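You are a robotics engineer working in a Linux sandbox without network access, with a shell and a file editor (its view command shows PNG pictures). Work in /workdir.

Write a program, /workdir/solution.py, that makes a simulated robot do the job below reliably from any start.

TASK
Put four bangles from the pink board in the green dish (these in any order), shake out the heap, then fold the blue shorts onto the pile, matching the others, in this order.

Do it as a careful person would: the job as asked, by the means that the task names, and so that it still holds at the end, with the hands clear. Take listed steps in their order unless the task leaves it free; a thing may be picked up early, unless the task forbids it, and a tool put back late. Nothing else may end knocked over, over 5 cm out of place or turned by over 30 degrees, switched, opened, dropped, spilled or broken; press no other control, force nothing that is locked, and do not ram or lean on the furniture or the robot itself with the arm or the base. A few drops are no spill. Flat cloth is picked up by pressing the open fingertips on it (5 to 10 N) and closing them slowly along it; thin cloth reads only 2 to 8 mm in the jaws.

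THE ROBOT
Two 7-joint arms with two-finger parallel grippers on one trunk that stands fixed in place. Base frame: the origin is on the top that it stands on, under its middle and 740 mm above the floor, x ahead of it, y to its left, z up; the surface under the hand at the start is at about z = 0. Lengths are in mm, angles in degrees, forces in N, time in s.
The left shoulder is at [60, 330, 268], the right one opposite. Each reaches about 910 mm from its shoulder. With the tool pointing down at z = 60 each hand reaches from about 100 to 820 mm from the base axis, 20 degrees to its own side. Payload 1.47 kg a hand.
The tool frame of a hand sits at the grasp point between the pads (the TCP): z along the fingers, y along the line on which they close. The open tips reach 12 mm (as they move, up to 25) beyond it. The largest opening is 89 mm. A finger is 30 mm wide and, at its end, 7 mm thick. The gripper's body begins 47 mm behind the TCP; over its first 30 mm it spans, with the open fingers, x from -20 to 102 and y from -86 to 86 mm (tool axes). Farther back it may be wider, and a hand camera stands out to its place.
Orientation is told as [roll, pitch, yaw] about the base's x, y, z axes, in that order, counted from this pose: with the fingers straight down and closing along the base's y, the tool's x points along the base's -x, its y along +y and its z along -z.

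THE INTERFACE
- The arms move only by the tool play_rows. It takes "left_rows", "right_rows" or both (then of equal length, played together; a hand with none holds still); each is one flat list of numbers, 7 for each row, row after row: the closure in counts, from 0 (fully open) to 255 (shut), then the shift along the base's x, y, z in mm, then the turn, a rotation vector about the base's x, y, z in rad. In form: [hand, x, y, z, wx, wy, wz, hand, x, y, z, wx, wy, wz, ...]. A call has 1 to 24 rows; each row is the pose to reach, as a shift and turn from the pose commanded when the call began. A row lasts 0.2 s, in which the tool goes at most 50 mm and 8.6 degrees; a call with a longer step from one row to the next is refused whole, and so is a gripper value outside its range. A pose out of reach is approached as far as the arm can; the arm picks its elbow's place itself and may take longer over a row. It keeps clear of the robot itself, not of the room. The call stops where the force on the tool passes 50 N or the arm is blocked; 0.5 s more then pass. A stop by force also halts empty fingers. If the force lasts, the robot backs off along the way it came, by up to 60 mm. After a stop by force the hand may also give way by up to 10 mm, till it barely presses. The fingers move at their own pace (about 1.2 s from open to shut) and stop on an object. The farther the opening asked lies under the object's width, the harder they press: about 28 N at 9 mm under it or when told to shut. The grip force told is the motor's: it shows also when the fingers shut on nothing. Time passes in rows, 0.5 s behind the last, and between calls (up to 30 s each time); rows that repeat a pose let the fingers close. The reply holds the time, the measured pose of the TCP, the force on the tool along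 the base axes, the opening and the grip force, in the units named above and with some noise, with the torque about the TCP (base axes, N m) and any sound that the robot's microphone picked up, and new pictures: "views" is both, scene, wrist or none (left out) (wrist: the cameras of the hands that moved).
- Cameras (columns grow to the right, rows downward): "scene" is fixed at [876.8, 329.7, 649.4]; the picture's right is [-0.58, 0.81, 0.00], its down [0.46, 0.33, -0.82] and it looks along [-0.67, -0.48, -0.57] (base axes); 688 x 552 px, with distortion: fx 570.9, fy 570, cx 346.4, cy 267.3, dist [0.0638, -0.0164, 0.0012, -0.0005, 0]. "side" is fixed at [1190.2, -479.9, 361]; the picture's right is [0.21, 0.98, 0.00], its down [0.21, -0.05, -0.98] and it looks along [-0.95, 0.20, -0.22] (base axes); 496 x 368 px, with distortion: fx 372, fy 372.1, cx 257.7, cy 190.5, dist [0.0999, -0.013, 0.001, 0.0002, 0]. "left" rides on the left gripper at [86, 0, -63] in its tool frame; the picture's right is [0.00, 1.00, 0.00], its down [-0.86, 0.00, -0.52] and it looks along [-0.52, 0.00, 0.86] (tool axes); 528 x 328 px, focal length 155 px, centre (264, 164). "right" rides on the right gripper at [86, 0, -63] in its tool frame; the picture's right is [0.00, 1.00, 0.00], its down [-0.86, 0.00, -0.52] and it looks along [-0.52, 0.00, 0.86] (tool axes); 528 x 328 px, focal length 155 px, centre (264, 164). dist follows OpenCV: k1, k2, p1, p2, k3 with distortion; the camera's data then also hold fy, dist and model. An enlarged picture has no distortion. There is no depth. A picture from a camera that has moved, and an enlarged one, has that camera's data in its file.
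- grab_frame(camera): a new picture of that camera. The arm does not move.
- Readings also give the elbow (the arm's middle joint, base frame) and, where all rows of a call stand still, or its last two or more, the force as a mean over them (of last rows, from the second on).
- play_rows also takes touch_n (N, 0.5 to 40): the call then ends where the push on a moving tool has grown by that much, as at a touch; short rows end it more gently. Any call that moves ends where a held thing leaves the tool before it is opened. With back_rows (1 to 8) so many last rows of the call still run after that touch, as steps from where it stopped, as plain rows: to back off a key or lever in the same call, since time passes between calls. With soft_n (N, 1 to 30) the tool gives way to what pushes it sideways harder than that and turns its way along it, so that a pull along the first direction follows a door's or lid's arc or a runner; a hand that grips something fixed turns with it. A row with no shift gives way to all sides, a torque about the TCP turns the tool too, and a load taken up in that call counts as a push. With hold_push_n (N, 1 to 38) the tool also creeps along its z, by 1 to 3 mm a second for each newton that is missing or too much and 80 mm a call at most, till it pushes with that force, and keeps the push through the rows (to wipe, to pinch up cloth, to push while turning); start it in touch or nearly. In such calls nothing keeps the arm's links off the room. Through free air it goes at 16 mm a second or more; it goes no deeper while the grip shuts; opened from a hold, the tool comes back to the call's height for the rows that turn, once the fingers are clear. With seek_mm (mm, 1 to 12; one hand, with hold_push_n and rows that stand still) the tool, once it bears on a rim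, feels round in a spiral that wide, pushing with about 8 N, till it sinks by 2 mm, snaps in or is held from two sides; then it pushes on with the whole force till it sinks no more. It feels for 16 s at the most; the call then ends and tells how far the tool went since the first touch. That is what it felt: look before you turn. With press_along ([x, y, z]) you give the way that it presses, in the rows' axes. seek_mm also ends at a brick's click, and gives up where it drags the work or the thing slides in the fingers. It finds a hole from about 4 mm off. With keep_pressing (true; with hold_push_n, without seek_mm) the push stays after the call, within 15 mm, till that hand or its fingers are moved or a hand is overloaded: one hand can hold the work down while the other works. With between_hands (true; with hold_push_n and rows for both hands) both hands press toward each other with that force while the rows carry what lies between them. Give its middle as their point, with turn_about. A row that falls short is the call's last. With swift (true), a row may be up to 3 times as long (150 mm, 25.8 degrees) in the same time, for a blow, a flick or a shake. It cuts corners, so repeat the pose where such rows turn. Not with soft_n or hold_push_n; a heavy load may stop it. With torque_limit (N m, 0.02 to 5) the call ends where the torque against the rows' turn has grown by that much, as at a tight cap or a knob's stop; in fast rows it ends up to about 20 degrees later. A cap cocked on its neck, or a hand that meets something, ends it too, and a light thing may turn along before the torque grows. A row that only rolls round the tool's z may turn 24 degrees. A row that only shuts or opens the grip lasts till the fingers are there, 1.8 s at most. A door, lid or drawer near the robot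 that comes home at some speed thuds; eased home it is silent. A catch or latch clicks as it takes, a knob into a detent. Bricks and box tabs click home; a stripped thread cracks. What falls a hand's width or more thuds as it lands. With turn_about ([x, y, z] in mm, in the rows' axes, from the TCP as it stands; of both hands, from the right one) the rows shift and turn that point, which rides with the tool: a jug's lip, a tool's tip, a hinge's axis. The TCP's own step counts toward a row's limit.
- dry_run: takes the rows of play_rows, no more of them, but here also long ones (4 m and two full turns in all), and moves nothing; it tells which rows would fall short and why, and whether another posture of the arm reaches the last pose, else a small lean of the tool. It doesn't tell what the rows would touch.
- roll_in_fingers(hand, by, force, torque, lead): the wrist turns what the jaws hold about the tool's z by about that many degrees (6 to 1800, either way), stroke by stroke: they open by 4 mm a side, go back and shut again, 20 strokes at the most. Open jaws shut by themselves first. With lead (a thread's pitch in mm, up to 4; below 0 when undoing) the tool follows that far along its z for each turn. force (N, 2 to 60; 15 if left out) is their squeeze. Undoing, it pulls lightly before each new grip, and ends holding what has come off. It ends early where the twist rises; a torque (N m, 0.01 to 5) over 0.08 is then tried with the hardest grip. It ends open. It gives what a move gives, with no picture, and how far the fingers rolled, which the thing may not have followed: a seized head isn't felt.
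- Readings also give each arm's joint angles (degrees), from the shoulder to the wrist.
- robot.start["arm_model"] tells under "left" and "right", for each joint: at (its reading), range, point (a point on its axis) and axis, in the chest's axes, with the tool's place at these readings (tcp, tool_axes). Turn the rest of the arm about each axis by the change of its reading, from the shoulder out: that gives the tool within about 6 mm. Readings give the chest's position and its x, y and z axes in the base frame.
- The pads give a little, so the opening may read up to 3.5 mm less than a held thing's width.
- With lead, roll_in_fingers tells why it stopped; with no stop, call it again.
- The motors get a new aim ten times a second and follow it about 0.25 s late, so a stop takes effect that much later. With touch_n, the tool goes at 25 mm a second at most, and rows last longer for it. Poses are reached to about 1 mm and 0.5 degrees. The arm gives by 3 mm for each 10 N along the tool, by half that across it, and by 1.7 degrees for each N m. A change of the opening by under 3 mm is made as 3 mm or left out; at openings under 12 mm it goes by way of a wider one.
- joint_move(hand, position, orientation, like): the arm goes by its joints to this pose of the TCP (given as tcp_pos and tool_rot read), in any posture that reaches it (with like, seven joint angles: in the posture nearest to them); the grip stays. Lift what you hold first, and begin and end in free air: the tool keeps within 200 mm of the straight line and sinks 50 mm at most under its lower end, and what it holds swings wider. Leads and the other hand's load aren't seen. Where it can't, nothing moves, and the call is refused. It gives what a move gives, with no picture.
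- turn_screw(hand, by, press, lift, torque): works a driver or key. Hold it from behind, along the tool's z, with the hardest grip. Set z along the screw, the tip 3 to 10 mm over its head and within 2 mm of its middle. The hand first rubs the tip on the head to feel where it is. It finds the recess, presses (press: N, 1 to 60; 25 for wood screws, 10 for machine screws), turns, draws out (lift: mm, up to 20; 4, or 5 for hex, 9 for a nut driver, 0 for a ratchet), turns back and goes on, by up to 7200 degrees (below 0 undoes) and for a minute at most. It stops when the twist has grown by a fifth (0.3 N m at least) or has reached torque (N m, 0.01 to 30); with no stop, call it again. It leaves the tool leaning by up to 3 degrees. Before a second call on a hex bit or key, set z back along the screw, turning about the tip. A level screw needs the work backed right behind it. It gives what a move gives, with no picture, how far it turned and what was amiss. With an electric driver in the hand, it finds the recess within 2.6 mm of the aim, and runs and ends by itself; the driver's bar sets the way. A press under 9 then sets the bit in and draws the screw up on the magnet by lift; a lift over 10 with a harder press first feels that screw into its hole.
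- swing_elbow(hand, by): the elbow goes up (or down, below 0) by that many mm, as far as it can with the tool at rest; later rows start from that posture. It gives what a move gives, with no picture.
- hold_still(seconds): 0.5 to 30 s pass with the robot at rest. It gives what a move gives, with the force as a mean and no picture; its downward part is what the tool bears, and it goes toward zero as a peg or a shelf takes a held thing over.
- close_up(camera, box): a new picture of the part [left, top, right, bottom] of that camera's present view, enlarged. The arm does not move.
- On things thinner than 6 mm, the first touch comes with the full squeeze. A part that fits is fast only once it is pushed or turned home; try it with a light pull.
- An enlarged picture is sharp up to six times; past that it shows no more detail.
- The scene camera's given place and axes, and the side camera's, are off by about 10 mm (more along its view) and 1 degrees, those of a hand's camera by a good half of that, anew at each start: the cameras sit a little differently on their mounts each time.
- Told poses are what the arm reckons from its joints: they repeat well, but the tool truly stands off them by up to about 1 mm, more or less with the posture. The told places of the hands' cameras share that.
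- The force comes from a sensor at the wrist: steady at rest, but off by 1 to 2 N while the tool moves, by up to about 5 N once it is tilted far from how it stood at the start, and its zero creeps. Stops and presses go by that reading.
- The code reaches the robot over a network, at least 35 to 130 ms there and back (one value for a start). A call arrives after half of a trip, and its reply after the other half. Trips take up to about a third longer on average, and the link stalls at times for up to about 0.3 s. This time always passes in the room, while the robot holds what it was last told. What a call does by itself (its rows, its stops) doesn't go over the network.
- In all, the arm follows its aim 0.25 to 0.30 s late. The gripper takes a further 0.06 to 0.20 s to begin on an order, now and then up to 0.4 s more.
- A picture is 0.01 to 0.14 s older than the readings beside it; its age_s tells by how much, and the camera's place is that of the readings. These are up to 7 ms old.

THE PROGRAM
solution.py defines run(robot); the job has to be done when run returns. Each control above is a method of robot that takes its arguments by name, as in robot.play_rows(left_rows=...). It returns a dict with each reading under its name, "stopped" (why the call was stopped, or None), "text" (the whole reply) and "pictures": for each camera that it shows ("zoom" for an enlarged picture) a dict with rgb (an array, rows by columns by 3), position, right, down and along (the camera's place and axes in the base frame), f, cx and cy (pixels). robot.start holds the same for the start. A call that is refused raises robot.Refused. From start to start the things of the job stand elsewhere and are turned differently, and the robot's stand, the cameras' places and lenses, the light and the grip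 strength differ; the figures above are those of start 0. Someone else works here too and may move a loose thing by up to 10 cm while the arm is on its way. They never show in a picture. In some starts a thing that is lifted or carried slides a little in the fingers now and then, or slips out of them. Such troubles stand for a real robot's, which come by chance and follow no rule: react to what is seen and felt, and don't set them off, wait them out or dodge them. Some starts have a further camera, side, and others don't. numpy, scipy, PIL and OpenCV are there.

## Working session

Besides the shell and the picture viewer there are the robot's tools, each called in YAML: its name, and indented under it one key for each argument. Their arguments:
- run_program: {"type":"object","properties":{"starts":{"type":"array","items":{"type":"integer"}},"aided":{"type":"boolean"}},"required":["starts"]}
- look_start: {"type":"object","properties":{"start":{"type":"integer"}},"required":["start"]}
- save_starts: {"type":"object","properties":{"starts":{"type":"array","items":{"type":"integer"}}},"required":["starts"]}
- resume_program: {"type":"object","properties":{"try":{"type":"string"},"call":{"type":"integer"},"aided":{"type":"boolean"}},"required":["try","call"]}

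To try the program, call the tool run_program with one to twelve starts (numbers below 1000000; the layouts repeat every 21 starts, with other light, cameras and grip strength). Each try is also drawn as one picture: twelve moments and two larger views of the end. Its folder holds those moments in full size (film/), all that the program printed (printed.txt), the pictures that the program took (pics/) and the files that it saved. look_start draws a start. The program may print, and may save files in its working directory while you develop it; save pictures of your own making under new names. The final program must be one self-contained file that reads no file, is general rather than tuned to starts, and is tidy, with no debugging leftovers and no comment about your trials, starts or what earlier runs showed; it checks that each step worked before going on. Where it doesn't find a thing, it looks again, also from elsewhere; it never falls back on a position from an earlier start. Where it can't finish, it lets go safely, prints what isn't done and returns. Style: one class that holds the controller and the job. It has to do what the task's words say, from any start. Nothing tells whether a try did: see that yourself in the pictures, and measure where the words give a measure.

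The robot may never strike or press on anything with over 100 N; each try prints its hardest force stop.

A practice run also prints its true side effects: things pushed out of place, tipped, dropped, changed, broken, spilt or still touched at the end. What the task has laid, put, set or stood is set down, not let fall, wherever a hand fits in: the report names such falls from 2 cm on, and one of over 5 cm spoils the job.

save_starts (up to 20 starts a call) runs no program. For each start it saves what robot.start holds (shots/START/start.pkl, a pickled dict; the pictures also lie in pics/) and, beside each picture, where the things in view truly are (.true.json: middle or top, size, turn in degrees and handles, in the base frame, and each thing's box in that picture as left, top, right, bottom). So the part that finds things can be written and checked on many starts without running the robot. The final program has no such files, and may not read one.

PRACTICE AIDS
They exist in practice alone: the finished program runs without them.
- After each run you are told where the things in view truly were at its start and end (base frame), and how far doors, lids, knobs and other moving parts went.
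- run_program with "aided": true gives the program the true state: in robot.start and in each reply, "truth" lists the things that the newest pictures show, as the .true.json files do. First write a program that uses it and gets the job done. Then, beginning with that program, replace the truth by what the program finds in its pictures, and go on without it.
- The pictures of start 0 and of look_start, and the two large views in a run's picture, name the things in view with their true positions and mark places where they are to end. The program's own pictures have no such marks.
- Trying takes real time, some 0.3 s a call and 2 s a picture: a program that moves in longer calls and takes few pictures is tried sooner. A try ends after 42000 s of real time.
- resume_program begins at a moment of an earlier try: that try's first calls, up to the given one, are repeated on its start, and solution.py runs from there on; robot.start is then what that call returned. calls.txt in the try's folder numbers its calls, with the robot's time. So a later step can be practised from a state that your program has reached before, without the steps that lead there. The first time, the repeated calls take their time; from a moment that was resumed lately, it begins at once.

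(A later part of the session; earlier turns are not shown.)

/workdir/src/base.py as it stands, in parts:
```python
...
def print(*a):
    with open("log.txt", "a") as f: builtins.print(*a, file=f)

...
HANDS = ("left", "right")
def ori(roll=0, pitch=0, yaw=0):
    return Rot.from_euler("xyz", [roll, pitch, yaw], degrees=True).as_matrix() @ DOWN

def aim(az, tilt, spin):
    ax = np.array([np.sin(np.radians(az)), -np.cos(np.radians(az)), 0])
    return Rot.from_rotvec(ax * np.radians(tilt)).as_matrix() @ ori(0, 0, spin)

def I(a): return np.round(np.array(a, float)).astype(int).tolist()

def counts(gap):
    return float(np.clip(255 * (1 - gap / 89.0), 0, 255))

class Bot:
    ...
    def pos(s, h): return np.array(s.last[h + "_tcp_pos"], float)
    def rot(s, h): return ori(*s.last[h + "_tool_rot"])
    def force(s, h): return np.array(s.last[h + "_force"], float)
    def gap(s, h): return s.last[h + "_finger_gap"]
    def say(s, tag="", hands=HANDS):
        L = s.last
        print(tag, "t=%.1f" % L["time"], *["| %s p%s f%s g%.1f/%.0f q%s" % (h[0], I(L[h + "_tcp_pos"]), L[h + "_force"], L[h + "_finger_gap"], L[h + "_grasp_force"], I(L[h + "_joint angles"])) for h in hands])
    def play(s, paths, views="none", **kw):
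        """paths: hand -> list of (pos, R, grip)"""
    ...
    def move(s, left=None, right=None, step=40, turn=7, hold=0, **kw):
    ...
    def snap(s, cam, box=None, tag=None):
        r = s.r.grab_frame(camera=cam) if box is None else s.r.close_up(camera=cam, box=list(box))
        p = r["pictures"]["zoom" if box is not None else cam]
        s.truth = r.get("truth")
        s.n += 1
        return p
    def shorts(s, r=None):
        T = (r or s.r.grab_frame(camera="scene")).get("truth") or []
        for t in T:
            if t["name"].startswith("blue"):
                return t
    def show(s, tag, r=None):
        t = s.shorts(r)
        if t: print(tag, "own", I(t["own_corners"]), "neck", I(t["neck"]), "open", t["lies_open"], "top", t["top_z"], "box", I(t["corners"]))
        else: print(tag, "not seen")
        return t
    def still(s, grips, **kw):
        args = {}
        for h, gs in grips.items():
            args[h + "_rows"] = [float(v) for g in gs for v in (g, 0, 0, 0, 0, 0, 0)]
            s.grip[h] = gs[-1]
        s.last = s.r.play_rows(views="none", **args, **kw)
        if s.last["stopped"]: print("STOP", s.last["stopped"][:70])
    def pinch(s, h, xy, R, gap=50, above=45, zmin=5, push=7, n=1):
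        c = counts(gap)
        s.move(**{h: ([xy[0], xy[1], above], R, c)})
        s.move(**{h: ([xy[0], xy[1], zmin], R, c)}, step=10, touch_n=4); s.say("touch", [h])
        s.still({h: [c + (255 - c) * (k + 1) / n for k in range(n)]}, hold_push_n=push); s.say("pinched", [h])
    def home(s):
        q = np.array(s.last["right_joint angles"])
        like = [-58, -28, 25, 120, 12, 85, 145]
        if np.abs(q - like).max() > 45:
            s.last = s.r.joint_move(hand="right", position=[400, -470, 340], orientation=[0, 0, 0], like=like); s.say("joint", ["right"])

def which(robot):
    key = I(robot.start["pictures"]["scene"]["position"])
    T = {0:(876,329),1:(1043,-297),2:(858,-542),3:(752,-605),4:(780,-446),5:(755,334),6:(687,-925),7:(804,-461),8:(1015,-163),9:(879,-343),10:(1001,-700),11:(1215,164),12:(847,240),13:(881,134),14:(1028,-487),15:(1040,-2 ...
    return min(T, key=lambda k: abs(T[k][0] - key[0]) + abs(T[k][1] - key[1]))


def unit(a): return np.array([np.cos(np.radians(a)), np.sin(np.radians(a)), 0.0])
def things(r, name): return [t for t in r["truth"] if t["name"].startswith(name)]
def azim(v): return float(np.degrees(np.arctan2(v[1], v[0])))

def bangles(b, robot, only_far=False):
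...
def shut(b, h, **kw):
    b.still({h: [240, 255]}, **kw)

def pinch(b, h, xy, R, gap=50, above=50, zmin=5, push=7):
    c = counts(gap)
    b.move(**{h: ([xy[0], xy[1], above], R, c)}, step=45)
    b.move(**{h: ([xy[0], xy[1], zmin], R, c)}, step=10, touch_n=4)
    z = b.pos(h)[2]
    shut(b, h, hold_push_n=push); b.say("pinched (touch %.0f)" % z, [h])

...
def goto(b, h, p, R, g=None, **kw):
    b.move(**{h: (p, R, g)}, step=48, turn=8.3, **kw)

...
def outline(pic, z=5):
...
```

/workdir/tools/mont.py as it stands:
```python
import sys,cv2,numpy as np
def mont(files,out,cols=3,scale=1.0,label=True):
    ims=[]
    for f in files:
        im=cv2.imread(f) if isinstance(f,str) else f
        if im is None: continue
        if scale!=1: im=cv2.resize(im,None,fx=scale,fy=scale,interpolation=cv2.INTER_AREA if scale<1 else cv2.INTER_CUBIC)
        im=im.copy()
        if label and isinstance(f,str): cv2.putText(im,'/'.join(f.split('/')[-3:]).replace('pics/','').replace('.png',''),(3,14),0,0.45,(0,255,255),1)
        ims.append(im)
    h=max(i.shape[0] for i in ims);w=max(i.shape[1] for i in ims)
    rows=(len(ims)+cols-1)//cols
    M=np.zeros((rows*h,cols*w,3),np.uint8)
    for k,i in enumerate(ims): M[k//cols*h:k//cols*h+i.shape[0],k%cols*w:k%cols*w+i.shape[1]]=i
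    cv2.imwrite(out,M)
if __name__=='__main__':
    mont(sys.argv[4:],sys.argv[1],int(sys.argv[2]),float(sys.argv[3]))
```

View /workdir/tmp/a.png

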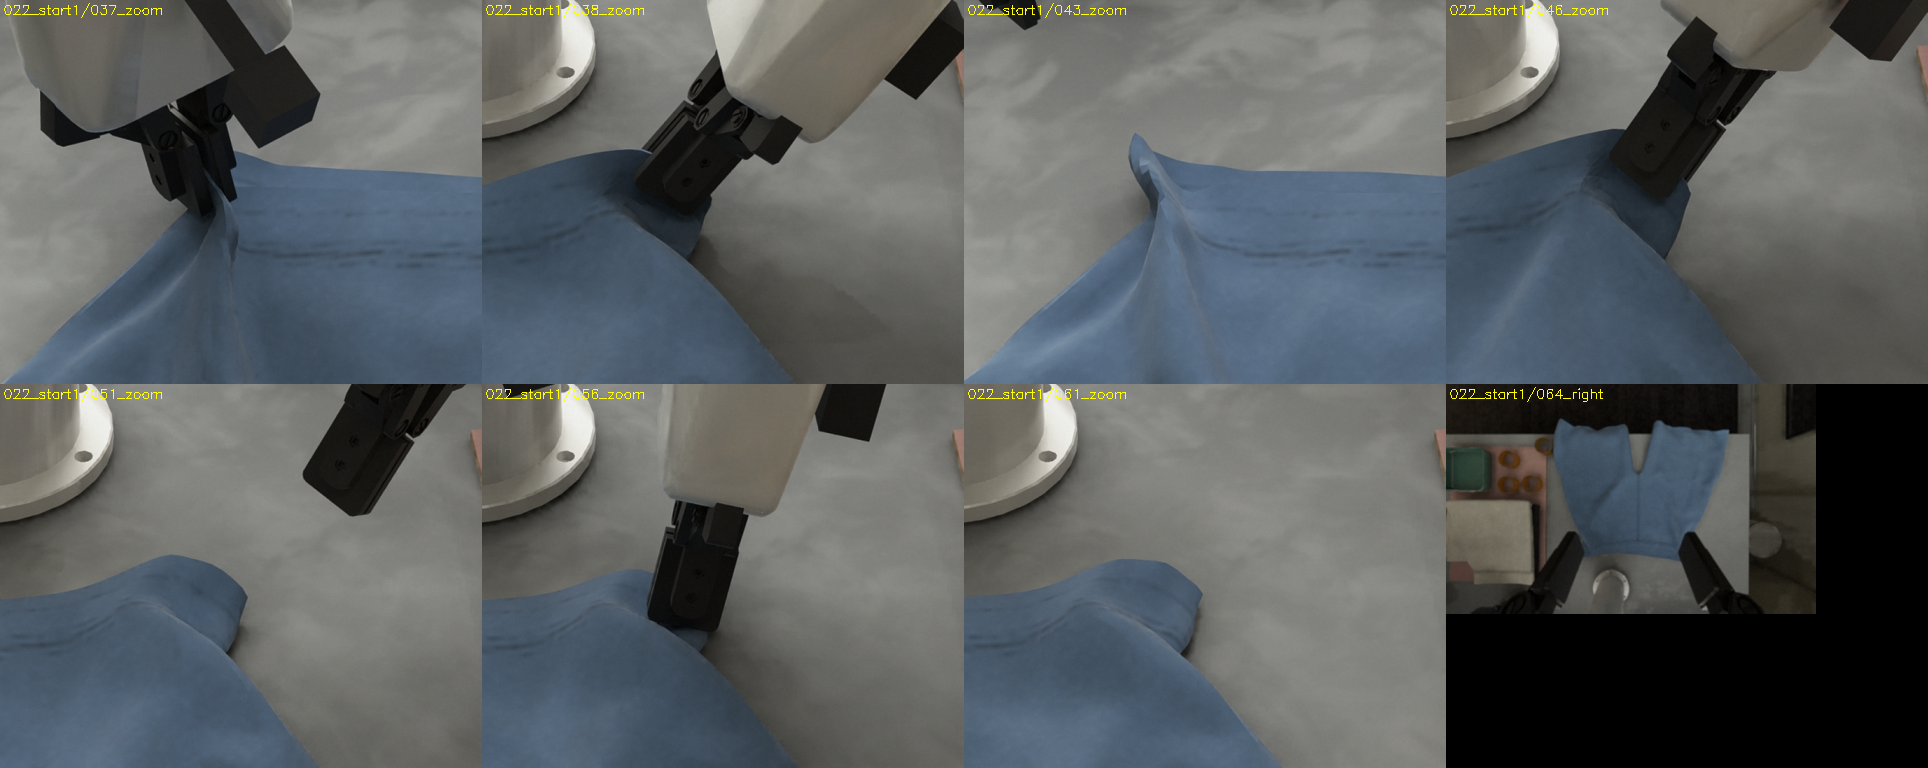

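```bash
cd /workdir
f=""; for s in 1 2 3 7 12 17; do f="$f $(ls runs/011_start$s/pics/*left.png | grep -v 000_ | head -2)"; grep -h "^hang\|^closed" runs/011_start$s/log.txt | cut -c1-110; done; python3 - $f <<'E'
import sys,cv2,numpy as np
sys.path.insert(0,'tools')
from mont import mont
ims=[]
for f in sys.argv[1:]:
    im=cv2.imread(f)[:,144:384]
    im=cv2.resize(np.clip(im*(230/np.percentile(im,99)),0,255).astype('u1'),None,fx=1.33,fy=1.33,interpolation=cv2.INTER_CUBIC)
    cv2.putText(im,f[9:].replace('/pics','')[:-4],(3,14),0,.45,(0,255,255));ims.append(im)
mont(ims[0::2]+ims[1::2],'tmp/a.png',6)
E
```

```text
hang own [[272, -361, 232], [325, -514, 29], [377, -330, 318], [353, -385, 637]] neck [335, -361, 440] open 0.
closed t=36.5 | l p[402, -342, 316] f[-0.1, -0.4, -0.4] g1.9/28 q[62, 28, -6, 91, 112, 36, -122]
hang own [[352, -412, 210], [310, -536, 21], [356, -325, 309], [363, -389, 640]] neck [339, -375, 467] open 0.
closed t=99.4 | l p[358, -336, 306] f[0.4, 0.0, 0.4] g4.3/8 q[46, 24, 18, 97, 117, 27, -134]
hang own [[358, -412, 214], [290, -522, 29], [380, -321, 315], [362, -389, 639]] neck [348, -372, 472] open 0.
closed t=38.9 | l p[389, -336, 312] f[1.0, -1.0, -0.7] g3.3/3 q[54, 26, 5, 94, 113, 32, -126]
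hang own [[334, -416, 219], [274, -562, 21], [405, -339, 317], [358, -385, 638]] neck [337, -356, 443] open 0.
closed t=35.1 | l p[411, -341, 319] f[0.4, -0.1, 0.3] g0.0/23 q[47, 29, 13, 89, 107, 30, -124]
hang own [[308, -348, 233], [300, -542, 33], [414, -340, 318], [355, -383, 641]] neck [359, -353, 447] open 0.
closed t=57.0 | l p[422, -339, 322] f[0.4, 1.7, 0.3] g1.9/28 q[49, 29, 9, 88, 106, 32, -122]
hang own [[342, -430, 215], [311, -547, 27], [355, -330, 318], [351, -385, 637]] neck [316, -382, 441] open 0.
closed t=36.0 | l p[370, -336, 316] f[2.7, 1.0, 0.8] g1.9/28 q[53, 24, 8, 96, 115, 31, -129]
```

View /workdir/tmp/a.png

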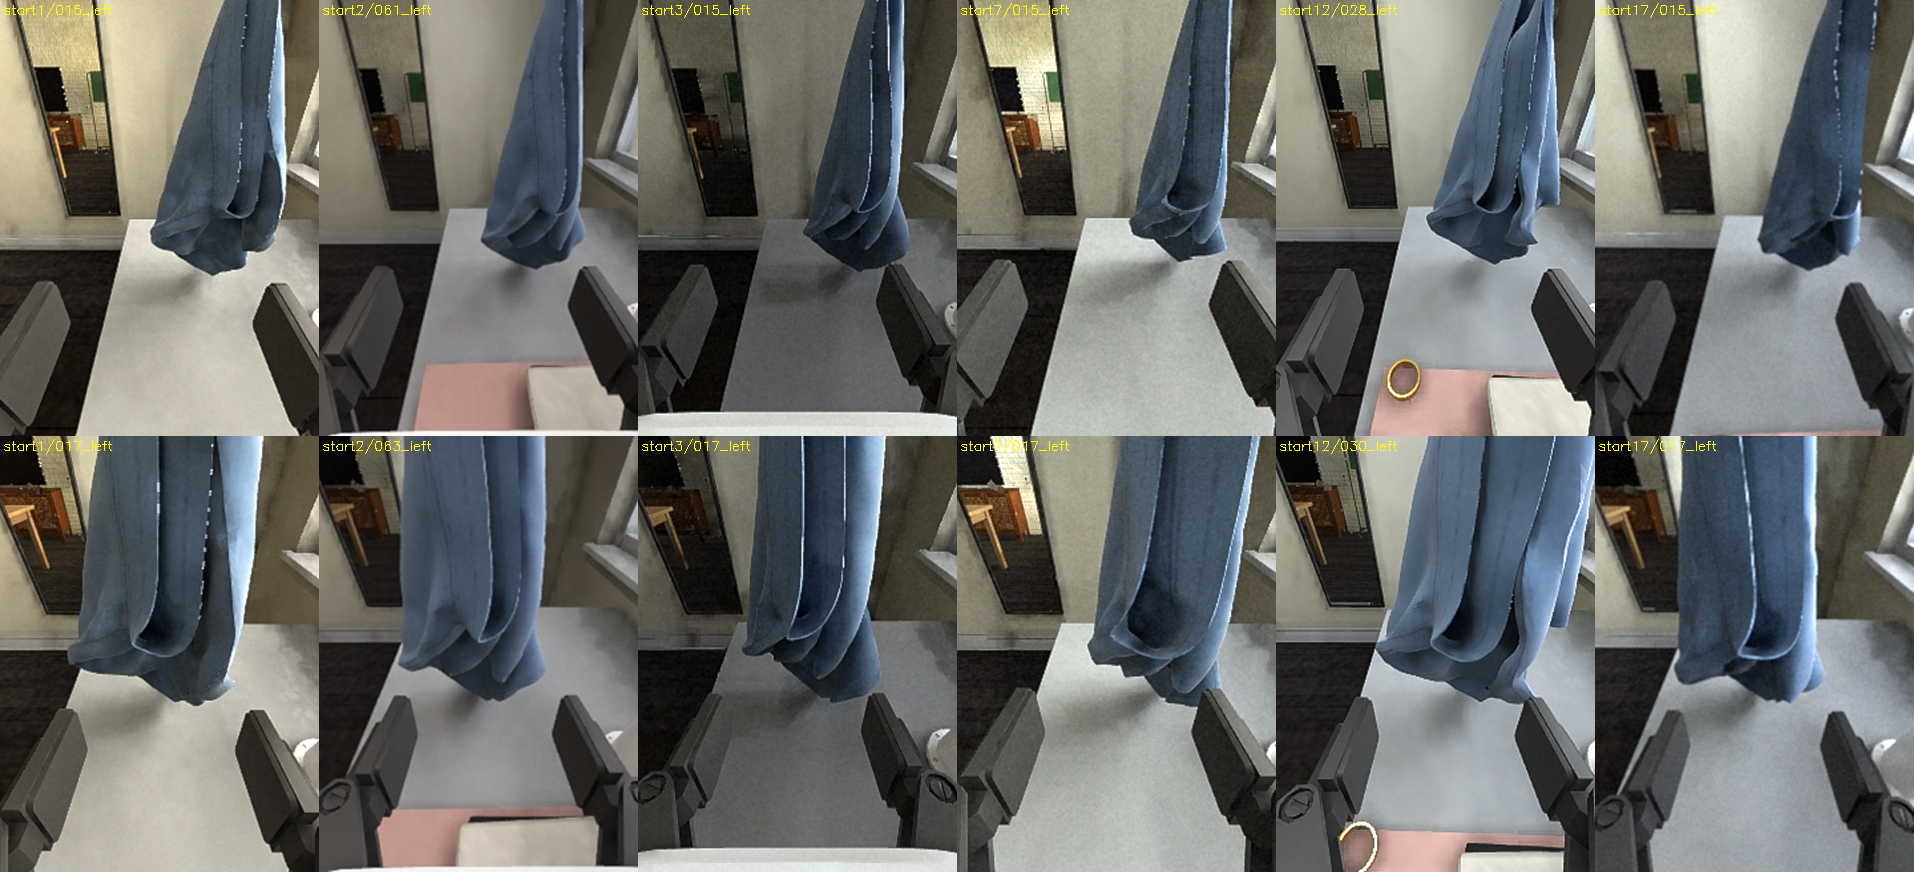

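```bash
cd /workdir; cat >> src/base.py <<'E'


def keep(b, cam, tag, box=None):
    r = b.r.grab_frame(camera=cam) if box is None else b.r.close_up(camera=cam, box=list(box))
    p = r["pictures"]["zoom" if box is not None else cam]
    pickle.dump({"pic": p, "truth": r.get("truth"), "pose": {h: (b.pos(h), b.rot(h), b.gap(h)) for h in HANDS}}, open(tag + ".pkl", "wb"))
    b.pic = p
    return r

def look(b, xy, tag, z=400, yaw=180):
    b.move(right=([xy[0], xy[1], z], aim(yaw - 180, 31, yaw), 0), hold=1, step=48, turn=8.3)
    return keep(b, "right", tag)

def spread2(b, robot, gap=56, d=29, spin=110):
    t = b.shorts(robot.start)
    W = np.array(t["own_corners"][3]); N = np.array(t["neck"])
    yaw = azim(N - W) - 12.3
    Q = Rot.from_euler("z", yaw - 3, degrees=True).as_matrix()
    xy = W + Q @ [d, -3, 0]
    R = ori(0, 0, yaw + 177)
    b.move(right=([330, -520, 250], ori(0, 0, 150), 0), step=48, turn=8.3)
    look(b, (xy[0] + 40, xy[1]), "heap", z=260)
    b.move(left=([470, -120, 380], aim(-90, 90, 90), 0), right=([xy[0], xy[1], 110], R, 0), step=48, turn=8.3, hold=1)
    keep(b, "right", "heapnear")
    pinch(b, "right", xy, R, gap=gap)
    b.move(right=([xy[0] + 30, xy[1], 150], None), step=45)
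    b.move(right=([260, -560, 450], ori(0, 0, 140)), step=48)
    b.move(right=([350, -420, 655], aim(0, 22, spin)), step=45, hold=4); b.say("hung", ["right"])
    if b.gap("right") < 1: return False
    b.show("hang", keep(b, "left", "hang0"))
    b.move(left=([540, -270, 400], aim(-150, 75, 30)), step=48, turn=8.3, hold=1); keep(b, "left", "hang1")
    b.move(left=([370, -250, 420], aim(-90, 50, 90)), step=48, turn=8.3, hold=1); t = b.show("hang", keep(b, "left", "hang2"))
    for k in range(2):
        W2 = np.array(t["own_corners"][2])
        R = aim(-90, 80, 90); d = R[:, 2]
        b.move(left=(W2 - 60 * d + [0, 0, -25], R, 0), hold=1, step=48)
        t = b.show("pre", keep(b, "left", "pre%d" % k))
        W2 = np.array(t["own_corners"][2])
        b.move(left=(W2 + 12 * d + [0, 0, -25], R), step=30)
        b.move(left=(W2 + 12 * d + [0, 0, 14], R), step=15, hold=1)
        keep(b, "left", "in%d" % k)
        shut(b, "left"); b.say("closed", ["left"])
        t = b.show("closed", keep(b, "left", "closed%d" % k))
        if b.gap("left") > 1: break
        b.move(left=(b.pos("left") - 70 * d, R, 0), hold=3)
    else: return False
    yl = -280
    b.move(left=([420, yl, 530], aim(-90, 50, 90)), right=([420, yl - 330, 530], aim(-30, 30, 180)), step=40)
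    for k in range(7):
        b.move(right=(b.pos("right") + [0, -12, 0],))
        if b.force("right")[1] - b.force("left")[1] > 5: break
    b.say("stretched")
    return min(b.gap("left"), b.gap("right")) > 1

def crotch(P):
    c = np.round(P[:, :2] * 4).astype(np.int32)[:, None]
    H = cv2.convexHull(c)
    d = np.array([cv2.pointPolygonTest(H, (float(p[0, 0]), float(p[0, 1])), True) for p in c])
    d[P[:, 0] < 350] = 0
    return P[d.argmax()], d.max() / 4

def lay_open(b, N, th, edge, zfar=300):
    w = b.pos("left")[1] - b.pos("right")[1]
    u, n = unit(th), unit(th + 90)
    end = np.array([N[0], N[1], 0.0]) + n * w / 2
    zl = 45 if end[1] < edge - 45 else 85
    def both(s, z, tl, dz=0, **kw):
        L = end + u * s + [0, 0, z]
        b.move(left=(L + [0, 0, dz], tl[0]), right=(L - n * w, tl[1]), **kw); b.say("lay")
    S = (675 - end[0]) / u[0]
    far = (aim(-50, 65, 110), aim(-20, 35, 200))
    both(S - 15, 500, far, step=40, hold=2)
    both(S, zfar, far, step=40)
    both(S * .5, 130, (aim(-70, 45, 100), aim(0, 10, 210)), step=40)
    both(0, 40, (aim(-80, 40, 90), aim(0, 0, 215)), dz=zl - 40, step=40)
    b.still({"left": [counts(50)], "right": [counts(50)]})
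    b.move(left=(b.pos("left") + [0, 60, 90], None), right=(b.pos("right") + [0, 0, 110], None), step=48)
    b.move(left=([380, 50, 260], ori(0, 0, 150), 0), right=([330, -450, 400], aim(0, 31, 180), 0), step=48, turn=8.3, hold=1)

def halve(b, N, C, beyond, yend=-385):
    u = (C - N) * [1, 1, 0]; u /= np.linalg.norm(u); th = azim(u); yaw = 180 + th
    A = N * [1, 1, 0] + 42 * u; B = C * [1, 1, 0] + beyond * u
    B = B - u * max(0, B[0] - 575)
    print("A", I(A), "B", I(B), "th", th)
    b.move(left=([A[0] + 30, A[1] + 120, 130], ori(0, 0, yaw), counts(85)), right=([480, -640, 250], ori(0, 0, yaw), counts(85)), step=48, turn=8.3)
    pinch(b, "left", A, ori(0, 0, yaw), gap=85, above=55)
    b.move(left=(A + [0, 0, 40], aim(th - 90, 35, yaw)), step=20)
    goto(b, "right", B + [0, 0, 110], ori(0, 0, yaw))
    pinch(b, "right", B, ori(0, 0, yaw), gap=85, above=55); b.say("both")
    L = np.linalg.norm(B - A)
    def both(x, y, z, t, tl, tr, dz=0, **kw):
        p = np.array([x, y, z], float)
        b.move(left=(p, aim(t - 90, tl, 180 + t)), right=(p + L * unit(t) + [0, 0, dz], aim(t - 90, tr, 180 + t)), **kw); b.say("h")
    both(A[0] + 15, A[1] + 30, 180, th, 40, 0, step=25)
    both(A[0] + 25, -160, 370, th, 35, 0, step=30, hold=3)
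    b.show("hang", keep(b, "scene", "ridge")); b.snap("left")
    both(A[0] + 20, -130, 345, th, 30, 0, step=25)
    both(A[0] + 10, -330, 130, th - 3, 25, -30, step=25)
    both(A[0] + 10, yend, 42, th - 6, 20, -50, step=20)
    b.show("laid", keep(b, "scene", "halflaid"))
    b.still({"left": [counts(30)], "right": [counts(30)]})
    b.move(left=(b.pos("left") + [0, 15, 70], None), right=(b.pos("right") + [0, -50, 40], None), step=25)
    b.move(left=([400, 80, 260], ori(0, 0, 100), 0), right=([520, -480, 250], None), step=48, turn=8.3)
E
cat > src/e10.py <<'E'
def run(robot):
    b = Bot(robot)
    v = which(robot)
    b.home()
    b.move(left=([330, 330, 380], ori(0, 0, 60)), right=([420, -330, 330], ori(0, 0, 130)), step=48, turn=8.3)
    look(b, (400, -130), "board0", z=330)
    look(b, (400, -60), "board1", z=330, yaw=270)
    bangles(b, robot)
    look(b, (400, -130), "board2", z=330)
    pile = things(robot.start, "folded cream")[0]
    edge = pile["centre"][1] - 160
    if not spread2(b, robot): return
    P = {h: (b.pos(h), b.rot(h)) for h in HANDS}
    b.play({h: [(P[h][0] + [dx, 0, dz], P[h][1], 255) for dx, dz in ((30, 0), (-30, -40), (30, 0), (-30, -40), (0, 0), (0, 0))] for h in HANDS}, swift=True); b.say("shaken")
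    if min(b.gap("left"), b.gap("right")) < 1: return
    b.show("two", keep(b, "scene", "two"))
    lay_open(b, (205, -345), -8, edge)
    t = b.show("flat", keep(b, "right", "flat"))
    C, depth = crotch(outline(b.pic)); print("crotch", I(C), depth)
    b.snap("scene")
    halve(b, np.array(t["neck"]), C, {1: 80, 2: 50, 4: -25, 9: 50, 12: 80, 6: 20}[v])
    b.show("halved", look(b, (380, -330), "halved")); b.snap("scene")
E
cat src/base.py src/e10.py > solution.py
```

```text
(no output)
```

run_program:
  starts: [1,2,4,6,9,12]
  aided: true

```text
start 1: the program ran to its end; ended at 186 s after 104 calls; force stops 0; side effects: none; picture: runs/023_start1/film.png
truly, at the start (base frame, mm): bangle middle [553.0, -103.0, 13.0], turned 87.0 degrees; keep dish top [471.0, 159.0, 10.0], turned 89.0 degrees; bangle middle [424.0, -61.0, 15.0], turned -91.0 degrees; bangle middle [507.0, 18.0, 15.0], turned -91.0 degrees; bangle middle [421.0, 22.0, 15.0], turned -91.0 degrees; blue denim shorts middle [241.0, -706.0, 33.0], its own corners (two of the hem, then the upper outer ends) [[173.0, -774.0, 1.0], [288.0, -748.0, 1.0], [290.0, -682.0, 3.0], [114.0, -652.0, 6.0]], the middle of its top edge [272.0, -606.0, 1.0], 24% lying open; folded cream shorts middle [232.0, 80.0, 34.0], turned 90.0 degrees; folded black shorts middle [242.0, 81.0, 15.0], turned 88.0 degrees; pink board middle [318.0, 71.0, 3.0], turned 89.0 degrees; green dish middle [471.0, 159.0, 19.0], turned 89.0 degrees
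truly, at the end (base frame, mm): bangle middle [503.0, 190.0, 19.0], turned 89.0 degrees; keep dish top [471.0, 159.0, 10.0], turned 89.0 degrees; bangle middle [439.0, 191.0, 19.0], turned -90.0 degrees; bangle middle [504.0, 126.0, 19.0], turned -91.0 degrees; bangle middle [438.0, 128.0, 19.0], turned -93.0 degrees; blue denim shorts middle [400.0, -345.0, 14.0], its own corners (two of the hem, then the upper outer ends) [[626.0, -325.0, -33.0], [552.0, -226.0, 2.0], [166.0, -276.0, 17.0], [197.0, -303.0, 1.0]], the middle of its top edge [185.0, -436.0, 38.0], 48% lying open; green dish middle [471.0, 159.0, 19.0], turned 89.0 degrees; pink board middle [318.0, 71.0, 3.0], turned 89.0 degrees; folded cream shorts middle [232.0, 80.0, 34.0], turned 90.0 degrees; folded black shorts middle [242.0, 81.0, 15.0], turned 88.0 degrees; yellow small plug middle [341.0, 395.0, 6.0], turned 90.0 degrees; yellow lead middle [459.0, 425.0, 2.0]
truly, parts that move: pink mailer left front ear turns from 90 (shut) to 0 (open) degrees: -0 at the start, -0 to -0 on the way, -0 at the end; pink mailer front wall turns from 90 (shut) to 0 (open) degrees: 0 at the start, 0 to 0 on the way, 0 at the end; pink mailer right front ear turns from 90 (shut) to 0 (open) degrees: -0 at the start, -0 to -0 on the way, -0 at the end; pink mailer left outer wall turns from 90 (shut) to 0 (open) degrees: 0 at the start, 0 to 0 on the way, 0 at the end; pink mailer left wall top turns from 90 (shut) to 0 (open) degrees: 0 at the start, 0 to 0 on the way, 0 at the end; pink mailer left inner wall turns from 90 (shut) to 0 (open) degrees: 0 at the start, 0 to 0 on the way, 0 at the end

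start 2: the program ran to its end; ended at 167 s after 106 calls; force stops 0; side effects: none; picture: runs/023_start2/film.png
truly, at the start (base frame, mm): bangle middle [571.0, -136.0, 15.0], turned -28.0 degrees; keep dish top [486.0, -1.0, 10.0], turned 91.0 degrees; bangle middle [531.0, -223.0, 15.0], turned -89.0 degrees; bangle middle [472.0, -364.0, 9.0], turned -30.0 degrees; bangle middle [439.0, -139.0, 15.0], turned -89.0 degrees; blue denim shorts middle [248.0, -807.0, 33.0], its own corners (two of the hem, then the upper outer ends) [[186.0, -879.0, 1.0], [300.0, -845.0, 1.0], [296.0, -778.0, 3.0], [117.0, -763.0, 6.0]], the middle of its top edge [272.0, -704.0, 1.0], 24% lying open; green dish middle [486.0, -1.0, 19.0], turned 91.0 degrees; pink board middle [335.0, -92.0, 3.0], turned 91.0 degrees; folded cream shorts middle [249.0, -86.0, 34.0], turned 92.0 degrees; folded black shorts middle [259.0, -83.0, 15.0], turned 89.0 degrees
truly, at the end (base frame, mm): bangle middle [517.0, 33.0, 19.0], turned -30.0 degrees; keep dish top [486.0, -1.0, 10.0], turned 91.0 degrees; bangle middle [453.0, 31.0, 19.0], turned -90.0 degrees; bangle middle [519.0, -32.0, 19.0], turned -87.0 degrees; bangle middle [455.0, -34.0, 19.0], turned -28.0 degrees; blue denim shorts middle [509.0, -273.0, 27.0], its own corners (two of the hem, then the upper outer ends) [[604.0, -333.0, 2.0], [563.0, -252.0, 8.0], [398.0, -217.0, 13.0], [530.0, -279.0, 10.0]], the middle of its top edge [456.0, -251.0, 8.0], 27% lying open; green dish middle [486.0, -1.0, 19.0], turned 91.0 degrees; pink board middle [335.0, -92.0, 3.0], turned 91.0 degrees; folded cream shorts middle [249.0, -86.0, 34.0], turned 92.0 degrees; yellow small plug middle [341.0, 295.0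, 6.0], turned 90.0 degrees; folded black shorts middle [259.0, -83.0, 15.0], turned 89.0 degrees; yellow lead middle [459.0, 325.0, 2.0]; yellow wide plug middle [340.0, 355.0, 6.0], turned 90.0 degrees; white small plug middle [339.0, 409.0, 6.0], turned 90.0 degrees; white lead middle [460.0, 439.0, 2.0]
truly, parts that move: pink mailer left front ear turns from 90 (shut) to 0 (open) degrees: -0 at the start, -0 to -0 on the way, -0 at the end; pink mailer right front ear turns from 90 (shut) to 0 (open) degrees: -0 at the start, -0 to -0 on the way, -0 at the end; pink mailer front wall turns from 90 (shut) to 0 (open) degrees: 0 at the start, 0 to 0 on the way, 0 at the end

start 4: the program ran to its end; ended at 125 s after 76 calls; force stops 0; side effects: denim shorts is still touched; picture: runs/023_start4/film.png
truly, at the start (base frame, mm): bangle middle [429.0, -249.0, 9.0], turned 140.0 degrees; keep dish top [464.0, 177.0, 10.0], turned 94.0 degrees; bangle middle [521.0, -43.0, 15.0], turned -86.0 degrees; bangle middle [425.0, 36.0, 15.0], turned -86.0 degrees; bangle middle [547.0, 45.0, 15.0], turned -112.0 degrees; blue denim shorts middle [115.0, -661.0, 33.0], its own corners (two of the hem, then the upper outer ends) [[43.0, -723.0, 1.0], [160.0, -706.0, 1.0], [166.0, -640.0, 3.0], [-8.0, -598.0, 6.0]], the middle of its top edge [153.0, -563.0, 1.0], 24% lying open; folded cream shorts middle [232.0, 79.0, 34.0], turned 95.0 degrees; folded black shorts middle [241.0, 85.0, 15.0], turned 92.0 degrees; pink board middle [318.0, 77.0, 3.0], turned 94.0 degrees; green dish middle [464.0, 177.0, 19.0], turned 94.0 degrees
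truly, at the end (base frame, mm): bangle middle [494.0, 211.0, 19.0], turned 140.0 degrees; keep dish top [464.0, 177.0, 10.0], turned 94.0 degrees; bangle middle [429.0, 206.0, 19.0], turned -81.0 degrees; bangle middle [498.0, 148.0, 19.0], turned -87.0 degrees; bangle middle [434.0, 143.0, 19.0], turned -114.0 degrees; blue denim shorts middle [443.0, -687.0, 206.0], its own corners (two of the hem, then the upper outer ends) [[463.0, -751.0, 78.0], [439.0, -646.0, 9.0], [344.0, -694.0, 169.0], [395.0, -700.0, 505.0]], the middle of its top edge [394.0, -722.0, 308.0], 13% lying open
truly, parts that move: pink mailer left front ear turns from 90 (shut) to 0 (open) degrees: -0 at the start, -0 to -0 on the way, -0 at the end; pink mailer left inner wall turns from 90 (shut) to 0 (open) degrees: 0 at the start, 0 to 0 on the way, 0 at the end; pink mailer left wall top turns from 90 (shut) to 0 (open) degrees: 0 at the start, 0 to 0 on the way, 0 at the end; pink mailer left outer wall turns from 90 (shut) to 0 (open) degrees: 0 at the start, 0 to 0 on the way, 0 at the end; pink mailer right front ear turns from 90 (shut) to 0 (open) degrees: -0 at the start, -0 to -0 on the way, -0 at the end; pink mailer front wall turns from 90 (shut) to 0 (open) degrees: 0 at the start, 0 to 0 on the way, 0 at the end; pink mailer right outer wall turns from 90 (shut) to 0 (open) degrees: 0 at the start, 0 to 0 on the way, 0 at the end

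start 6: the program ran to its end; ended at 192 s after 115 calls; force stops 0; side effects: none; picture: runs/023_start6/film.png
truly, at the start (base frame, mm): bangle middle [564.0, 55.0, 15.0], turned 175.0 degrees; keep dish top [479.0, 171.0, 10.0], turned 93.0 degrees; bangle middle [533.0, -49.0, 15.0], turned -87.0 degrees; bangle middle [414.0, -273.0, 9.0], turned -2.0 degrees; bangle middle [438.0, 31.0, 15.0], turned -87.0 degrees; blue denim shorts middle [98.0, -720.0, 33.0], its own corners (two of the hem, then the upper outer ends) [[54.0, -805.0, 1.0], [156.0, -746.0, 1.0], [138.0, -682.0, 3.0], [-40.0, -708.0, 6.0]], the middle of its top edge [97.0, -615.0, 1.0], 24% lying open; pink board middle [331.0, 74.0, 3.0], turned 93.0 degrees; green dish middle [479.0, 171.0, 19.0], turned 93.0 degrees; folded cream shorts middle [245.0, 77.0, 34.0], turned 94.0 degrees; folded black shorts middle [254.0, 83.0, 15.0], turned 91.0 degrees
truly, at the end (base frame, mm): bangle middle [509.0, 206.0, 19.0], turned -2.0 degrees; keep dish top [479.0, 171.0, 10.0], turned 93.0 degrees; bangle middle [443.0, 203.0, 19.0], turned -90.0 degrees; bangle middle [512.0, 141.0, 19.0], turned -87.0 degrees; bangle middle [447.0, 139.0, 19.0], turned 175.0 degrees; blue denim shorts middle [419.0, -362.0, 11.0], its own corners (two of the hem, then the upper outer ends) [[579.0, -321.0, 2.0], [634.0, -268.0, -57.0], [214.0, -284.0, 42.0], [193.0, -307.0, 15.0]], the middle of its top edge [196.0, -456.0, 34.0], 44% lying open; pink board middle [331.0, 74.0, 3.0], turned 93.0 degrees; folded cream shorts middle [245.0, 77.0, 34.0], turned 94.0 degrees; green dish middle [479.0, 171.0, 19.0], turned 93.0 degrees; folded black shorts middle [254.0, 83.0,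 15.0], turned 91.0 degrees; yellow small plug middle [341.0, 395.0, 6.0], turned 90.0 degrees; yellow lead middle [459.0, 425.0, 2.0]
truly, parts that move: pink mailer left front ear turns from 90 (shut) to 0 (open) degrees: -0 at the start, -0 to -0 on the way, -0 at the end; pink mailer left inner wall turns from 90 (shut) to 0 (open) degrees: 0 at the start, 0 to 0 on the way, 0 at the end; pink mailer left wall top turns from 90 (shut) to 0 (open) degrees: 0 at the start, 0 to 0 on the way, 0 at the end; pink mailer right front ear turns from 90 (shut) to 0 (open) degrees: -0 at the start, -0 to -0 on the way, -0 at the end; pink mailer front wall turns from 90 (shut) to 0 (open) degrees: 0 at the start, 0 to 0 on the way, 0 at the end; pink mailer right outer wall turns from 90 (shut) to 0 (open) degrees: 0 at the start, 0 to 0 on the way, 0 at the end; pink mailer left outer wall turns from 90 (shut) to 0 (open) degrees: 0 at the start, 0 to 0 on the way, 0 at the end

start 9: the program ran to its end; ended at 96 s after 56 calls; force stops 0; side effects: none; picture: runs/023_start9/film.png
truly, at the start (base frame, mm): bangle middle [518.0, -243.0, 9.0], turned 116.0 degrees; keep dish top [462.0, 159.0, 10.0], turned 94.0 degrees; bangle middle [425.0, 18.0, 15.0], turned -86.0 degrees; bangle middle [550.0, -99.0, 13.0], turned -110.0 degrees; bangle middle [511.0, 22.0, 15.0], turned -86.0 degrees; blue denim shorts middle [197.0, -739.0, 33.0], its own corners (two of the hem, then the upper outer ends) [[130.0, -808.0, 2.0], [245.0, -780.0, 1.0], [246.0, -714.0, 3.0], [69.0, -688.0, 6.0]], the middle of its top edge [226.0, -639.0, 1.0], 24% lying open; folded cream shorts middle [232.0, 58.0, 34.0], turned 96.0 degrees; folded black shorts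 middle [240.0, 63.0, 15.0], turned 93.0 degrees; pink board middle [318.0, 58.0, 3.0], turned 94.0 degrees; green dish middle [462.0, 159.0, 19.0], turned 94.0 degrees
truly, at the end (base frame, mm): bangle middle [493.0, 193.0, 19.0], turned 115.0 degrees; keep dish top [462.0, 159.0, 10.0], turned 94.0 degrees; bangle middle [428.0, 188.0, 19.0], turned -110.0 degrees; bangle middle [497.0, 129.0, 19.0], turned -84.0 degrees; bangle middle [432.0, 124.0, 19.0], turned -86.0 degrees; blue denim shorts middle [330.0, -424.0, 28.0], its own corners (two of the hem, then the upper outer ends) [[361.0, -416.0, 1.0], [297.0, -639.0, 2.0], [349.0, -304.0, 1.0], [287.0, -207.0, 4.0]], the middle of its top edge [292.0, -338.0, 20.0], 30% lying open; pink board middle [318.0, 58.0, 3.0], turned 94.0 degrees; folded cream shorts middle [232.0, 58.0, 34.0], turned 96.0 degrees
truly, parts that move: pink mailer left front ear turns from 90 (shut) to 0 (open) degrees: -0 at the start, -0 to -0 on the way, -0 at the end; pink mailer left inner wall turns from 90 (shut) to 0 (open) degrees: 0 at the start, 0 to 0 on the way, 0 at the end; pink mailer right front ear turns from 90 (shut) to 0 (open) degrees: -0 at the start, -0 to -0 on the way, -0 at the end; pink mailer front wall turns from 90 (shut) to 0 (open) degrees: 0 at the start, 0 to 0 on the way, 0 at the end; pink mailer right outer wall turns from 90 (shut) to 0 (open) degrees: 0 at the start, 0 to 0 on the way, 0 at the end

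start 12: the program ran to its end; ended at 183 s after 105 calls; force stops 0; side effects: none; picture: runs/023_start12/film.png
truly, at the start (base frame, mm): bangle middle [531.0, -229.0, 15.0], turned 29.0 degrees; keep dish top [495.0, 10.0, 10.0], turned 88.0 degrees; bangle middle [419.0, -339.0, 9.0], turned -60.0 degrees; bangle middle [582.0, -120.0, 15.0], turned -165.0 degrees; bangle middle [442.0, -126.0, 15.0], turned -92.0 degrees; blue denim shorts middle [220.0, -822.0, 33.0], its own corners (two of the hem, then the upper outer ends) [[132.0, -859.0, 1.0], [249.0, -879.0, 1.0], [275.0, -817.0, 3.0], [122.0, -725.0, 6.0]], the middle of its top edge [287.0, -741.0, 1.0], 24% lying open; folded cream shorts middle [254.0, -65.0, 34.0], turned 90.0 degrees; folded black shorts middle [264.0, -65.0, 15.0], turned 87.0 degrees; pink board middle [340.0, -75.0, 3.0], turned 88.0 degrees; green dish middle [495.0, 10.0, 19.0], turned 88.0 degrees
truly, at the end (base frame, mm): bangle middle [529.0, 41.0, 19.0], turned -59.0 degrees; keep dish top [495.0, 10.0, 10.0], turned 88.0 degrees; bangle middle [464.0, 45.0, 19.0], turned 30.0 degrees; bangle middle [527.0, -23.0, 19.0], turned -92.0 degrees; bangle middle [462.0, -19.0, 19.0], turned -167.0 degrees; blue denim shorts middle [415.0, -339.0, 14.0], its own corners (two of the hem, then the upper outer ends) [[615.0, -331.0, -50.0], [589.0, -177.0, 7.0], [185.0, -260.0, 22.0], [209.0, -293.0, 9.0]], the middle of its top edge [195.0, -386.0, 48.0], 52% lying open; green dish middle [495.0, 10.0, 19.0], turned 88.0 degrees; pink board middle [340.0, -75.0, 3.0], turned 88.0 degrees; folded cream shorts middle [254.0, -65.0, 34.0], turned 89.0 degrees; folded black shorts middle [264.0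, -65.0, 15.0], turned 87.0 degrees; yellow small plug middle [341.0, 295.0, 6.0], turned 90.0 degrees; yellow lead middle [459.0, 325.0, 2.0]; yellow wide plug middle [340.0, 355.0, 6.0], turned 90.0 degrees; white small plug middle [339.0, 409.0, 6.0], turned 90.0 degrees; white lead middle [460.0, 439.0, 2.0]
```

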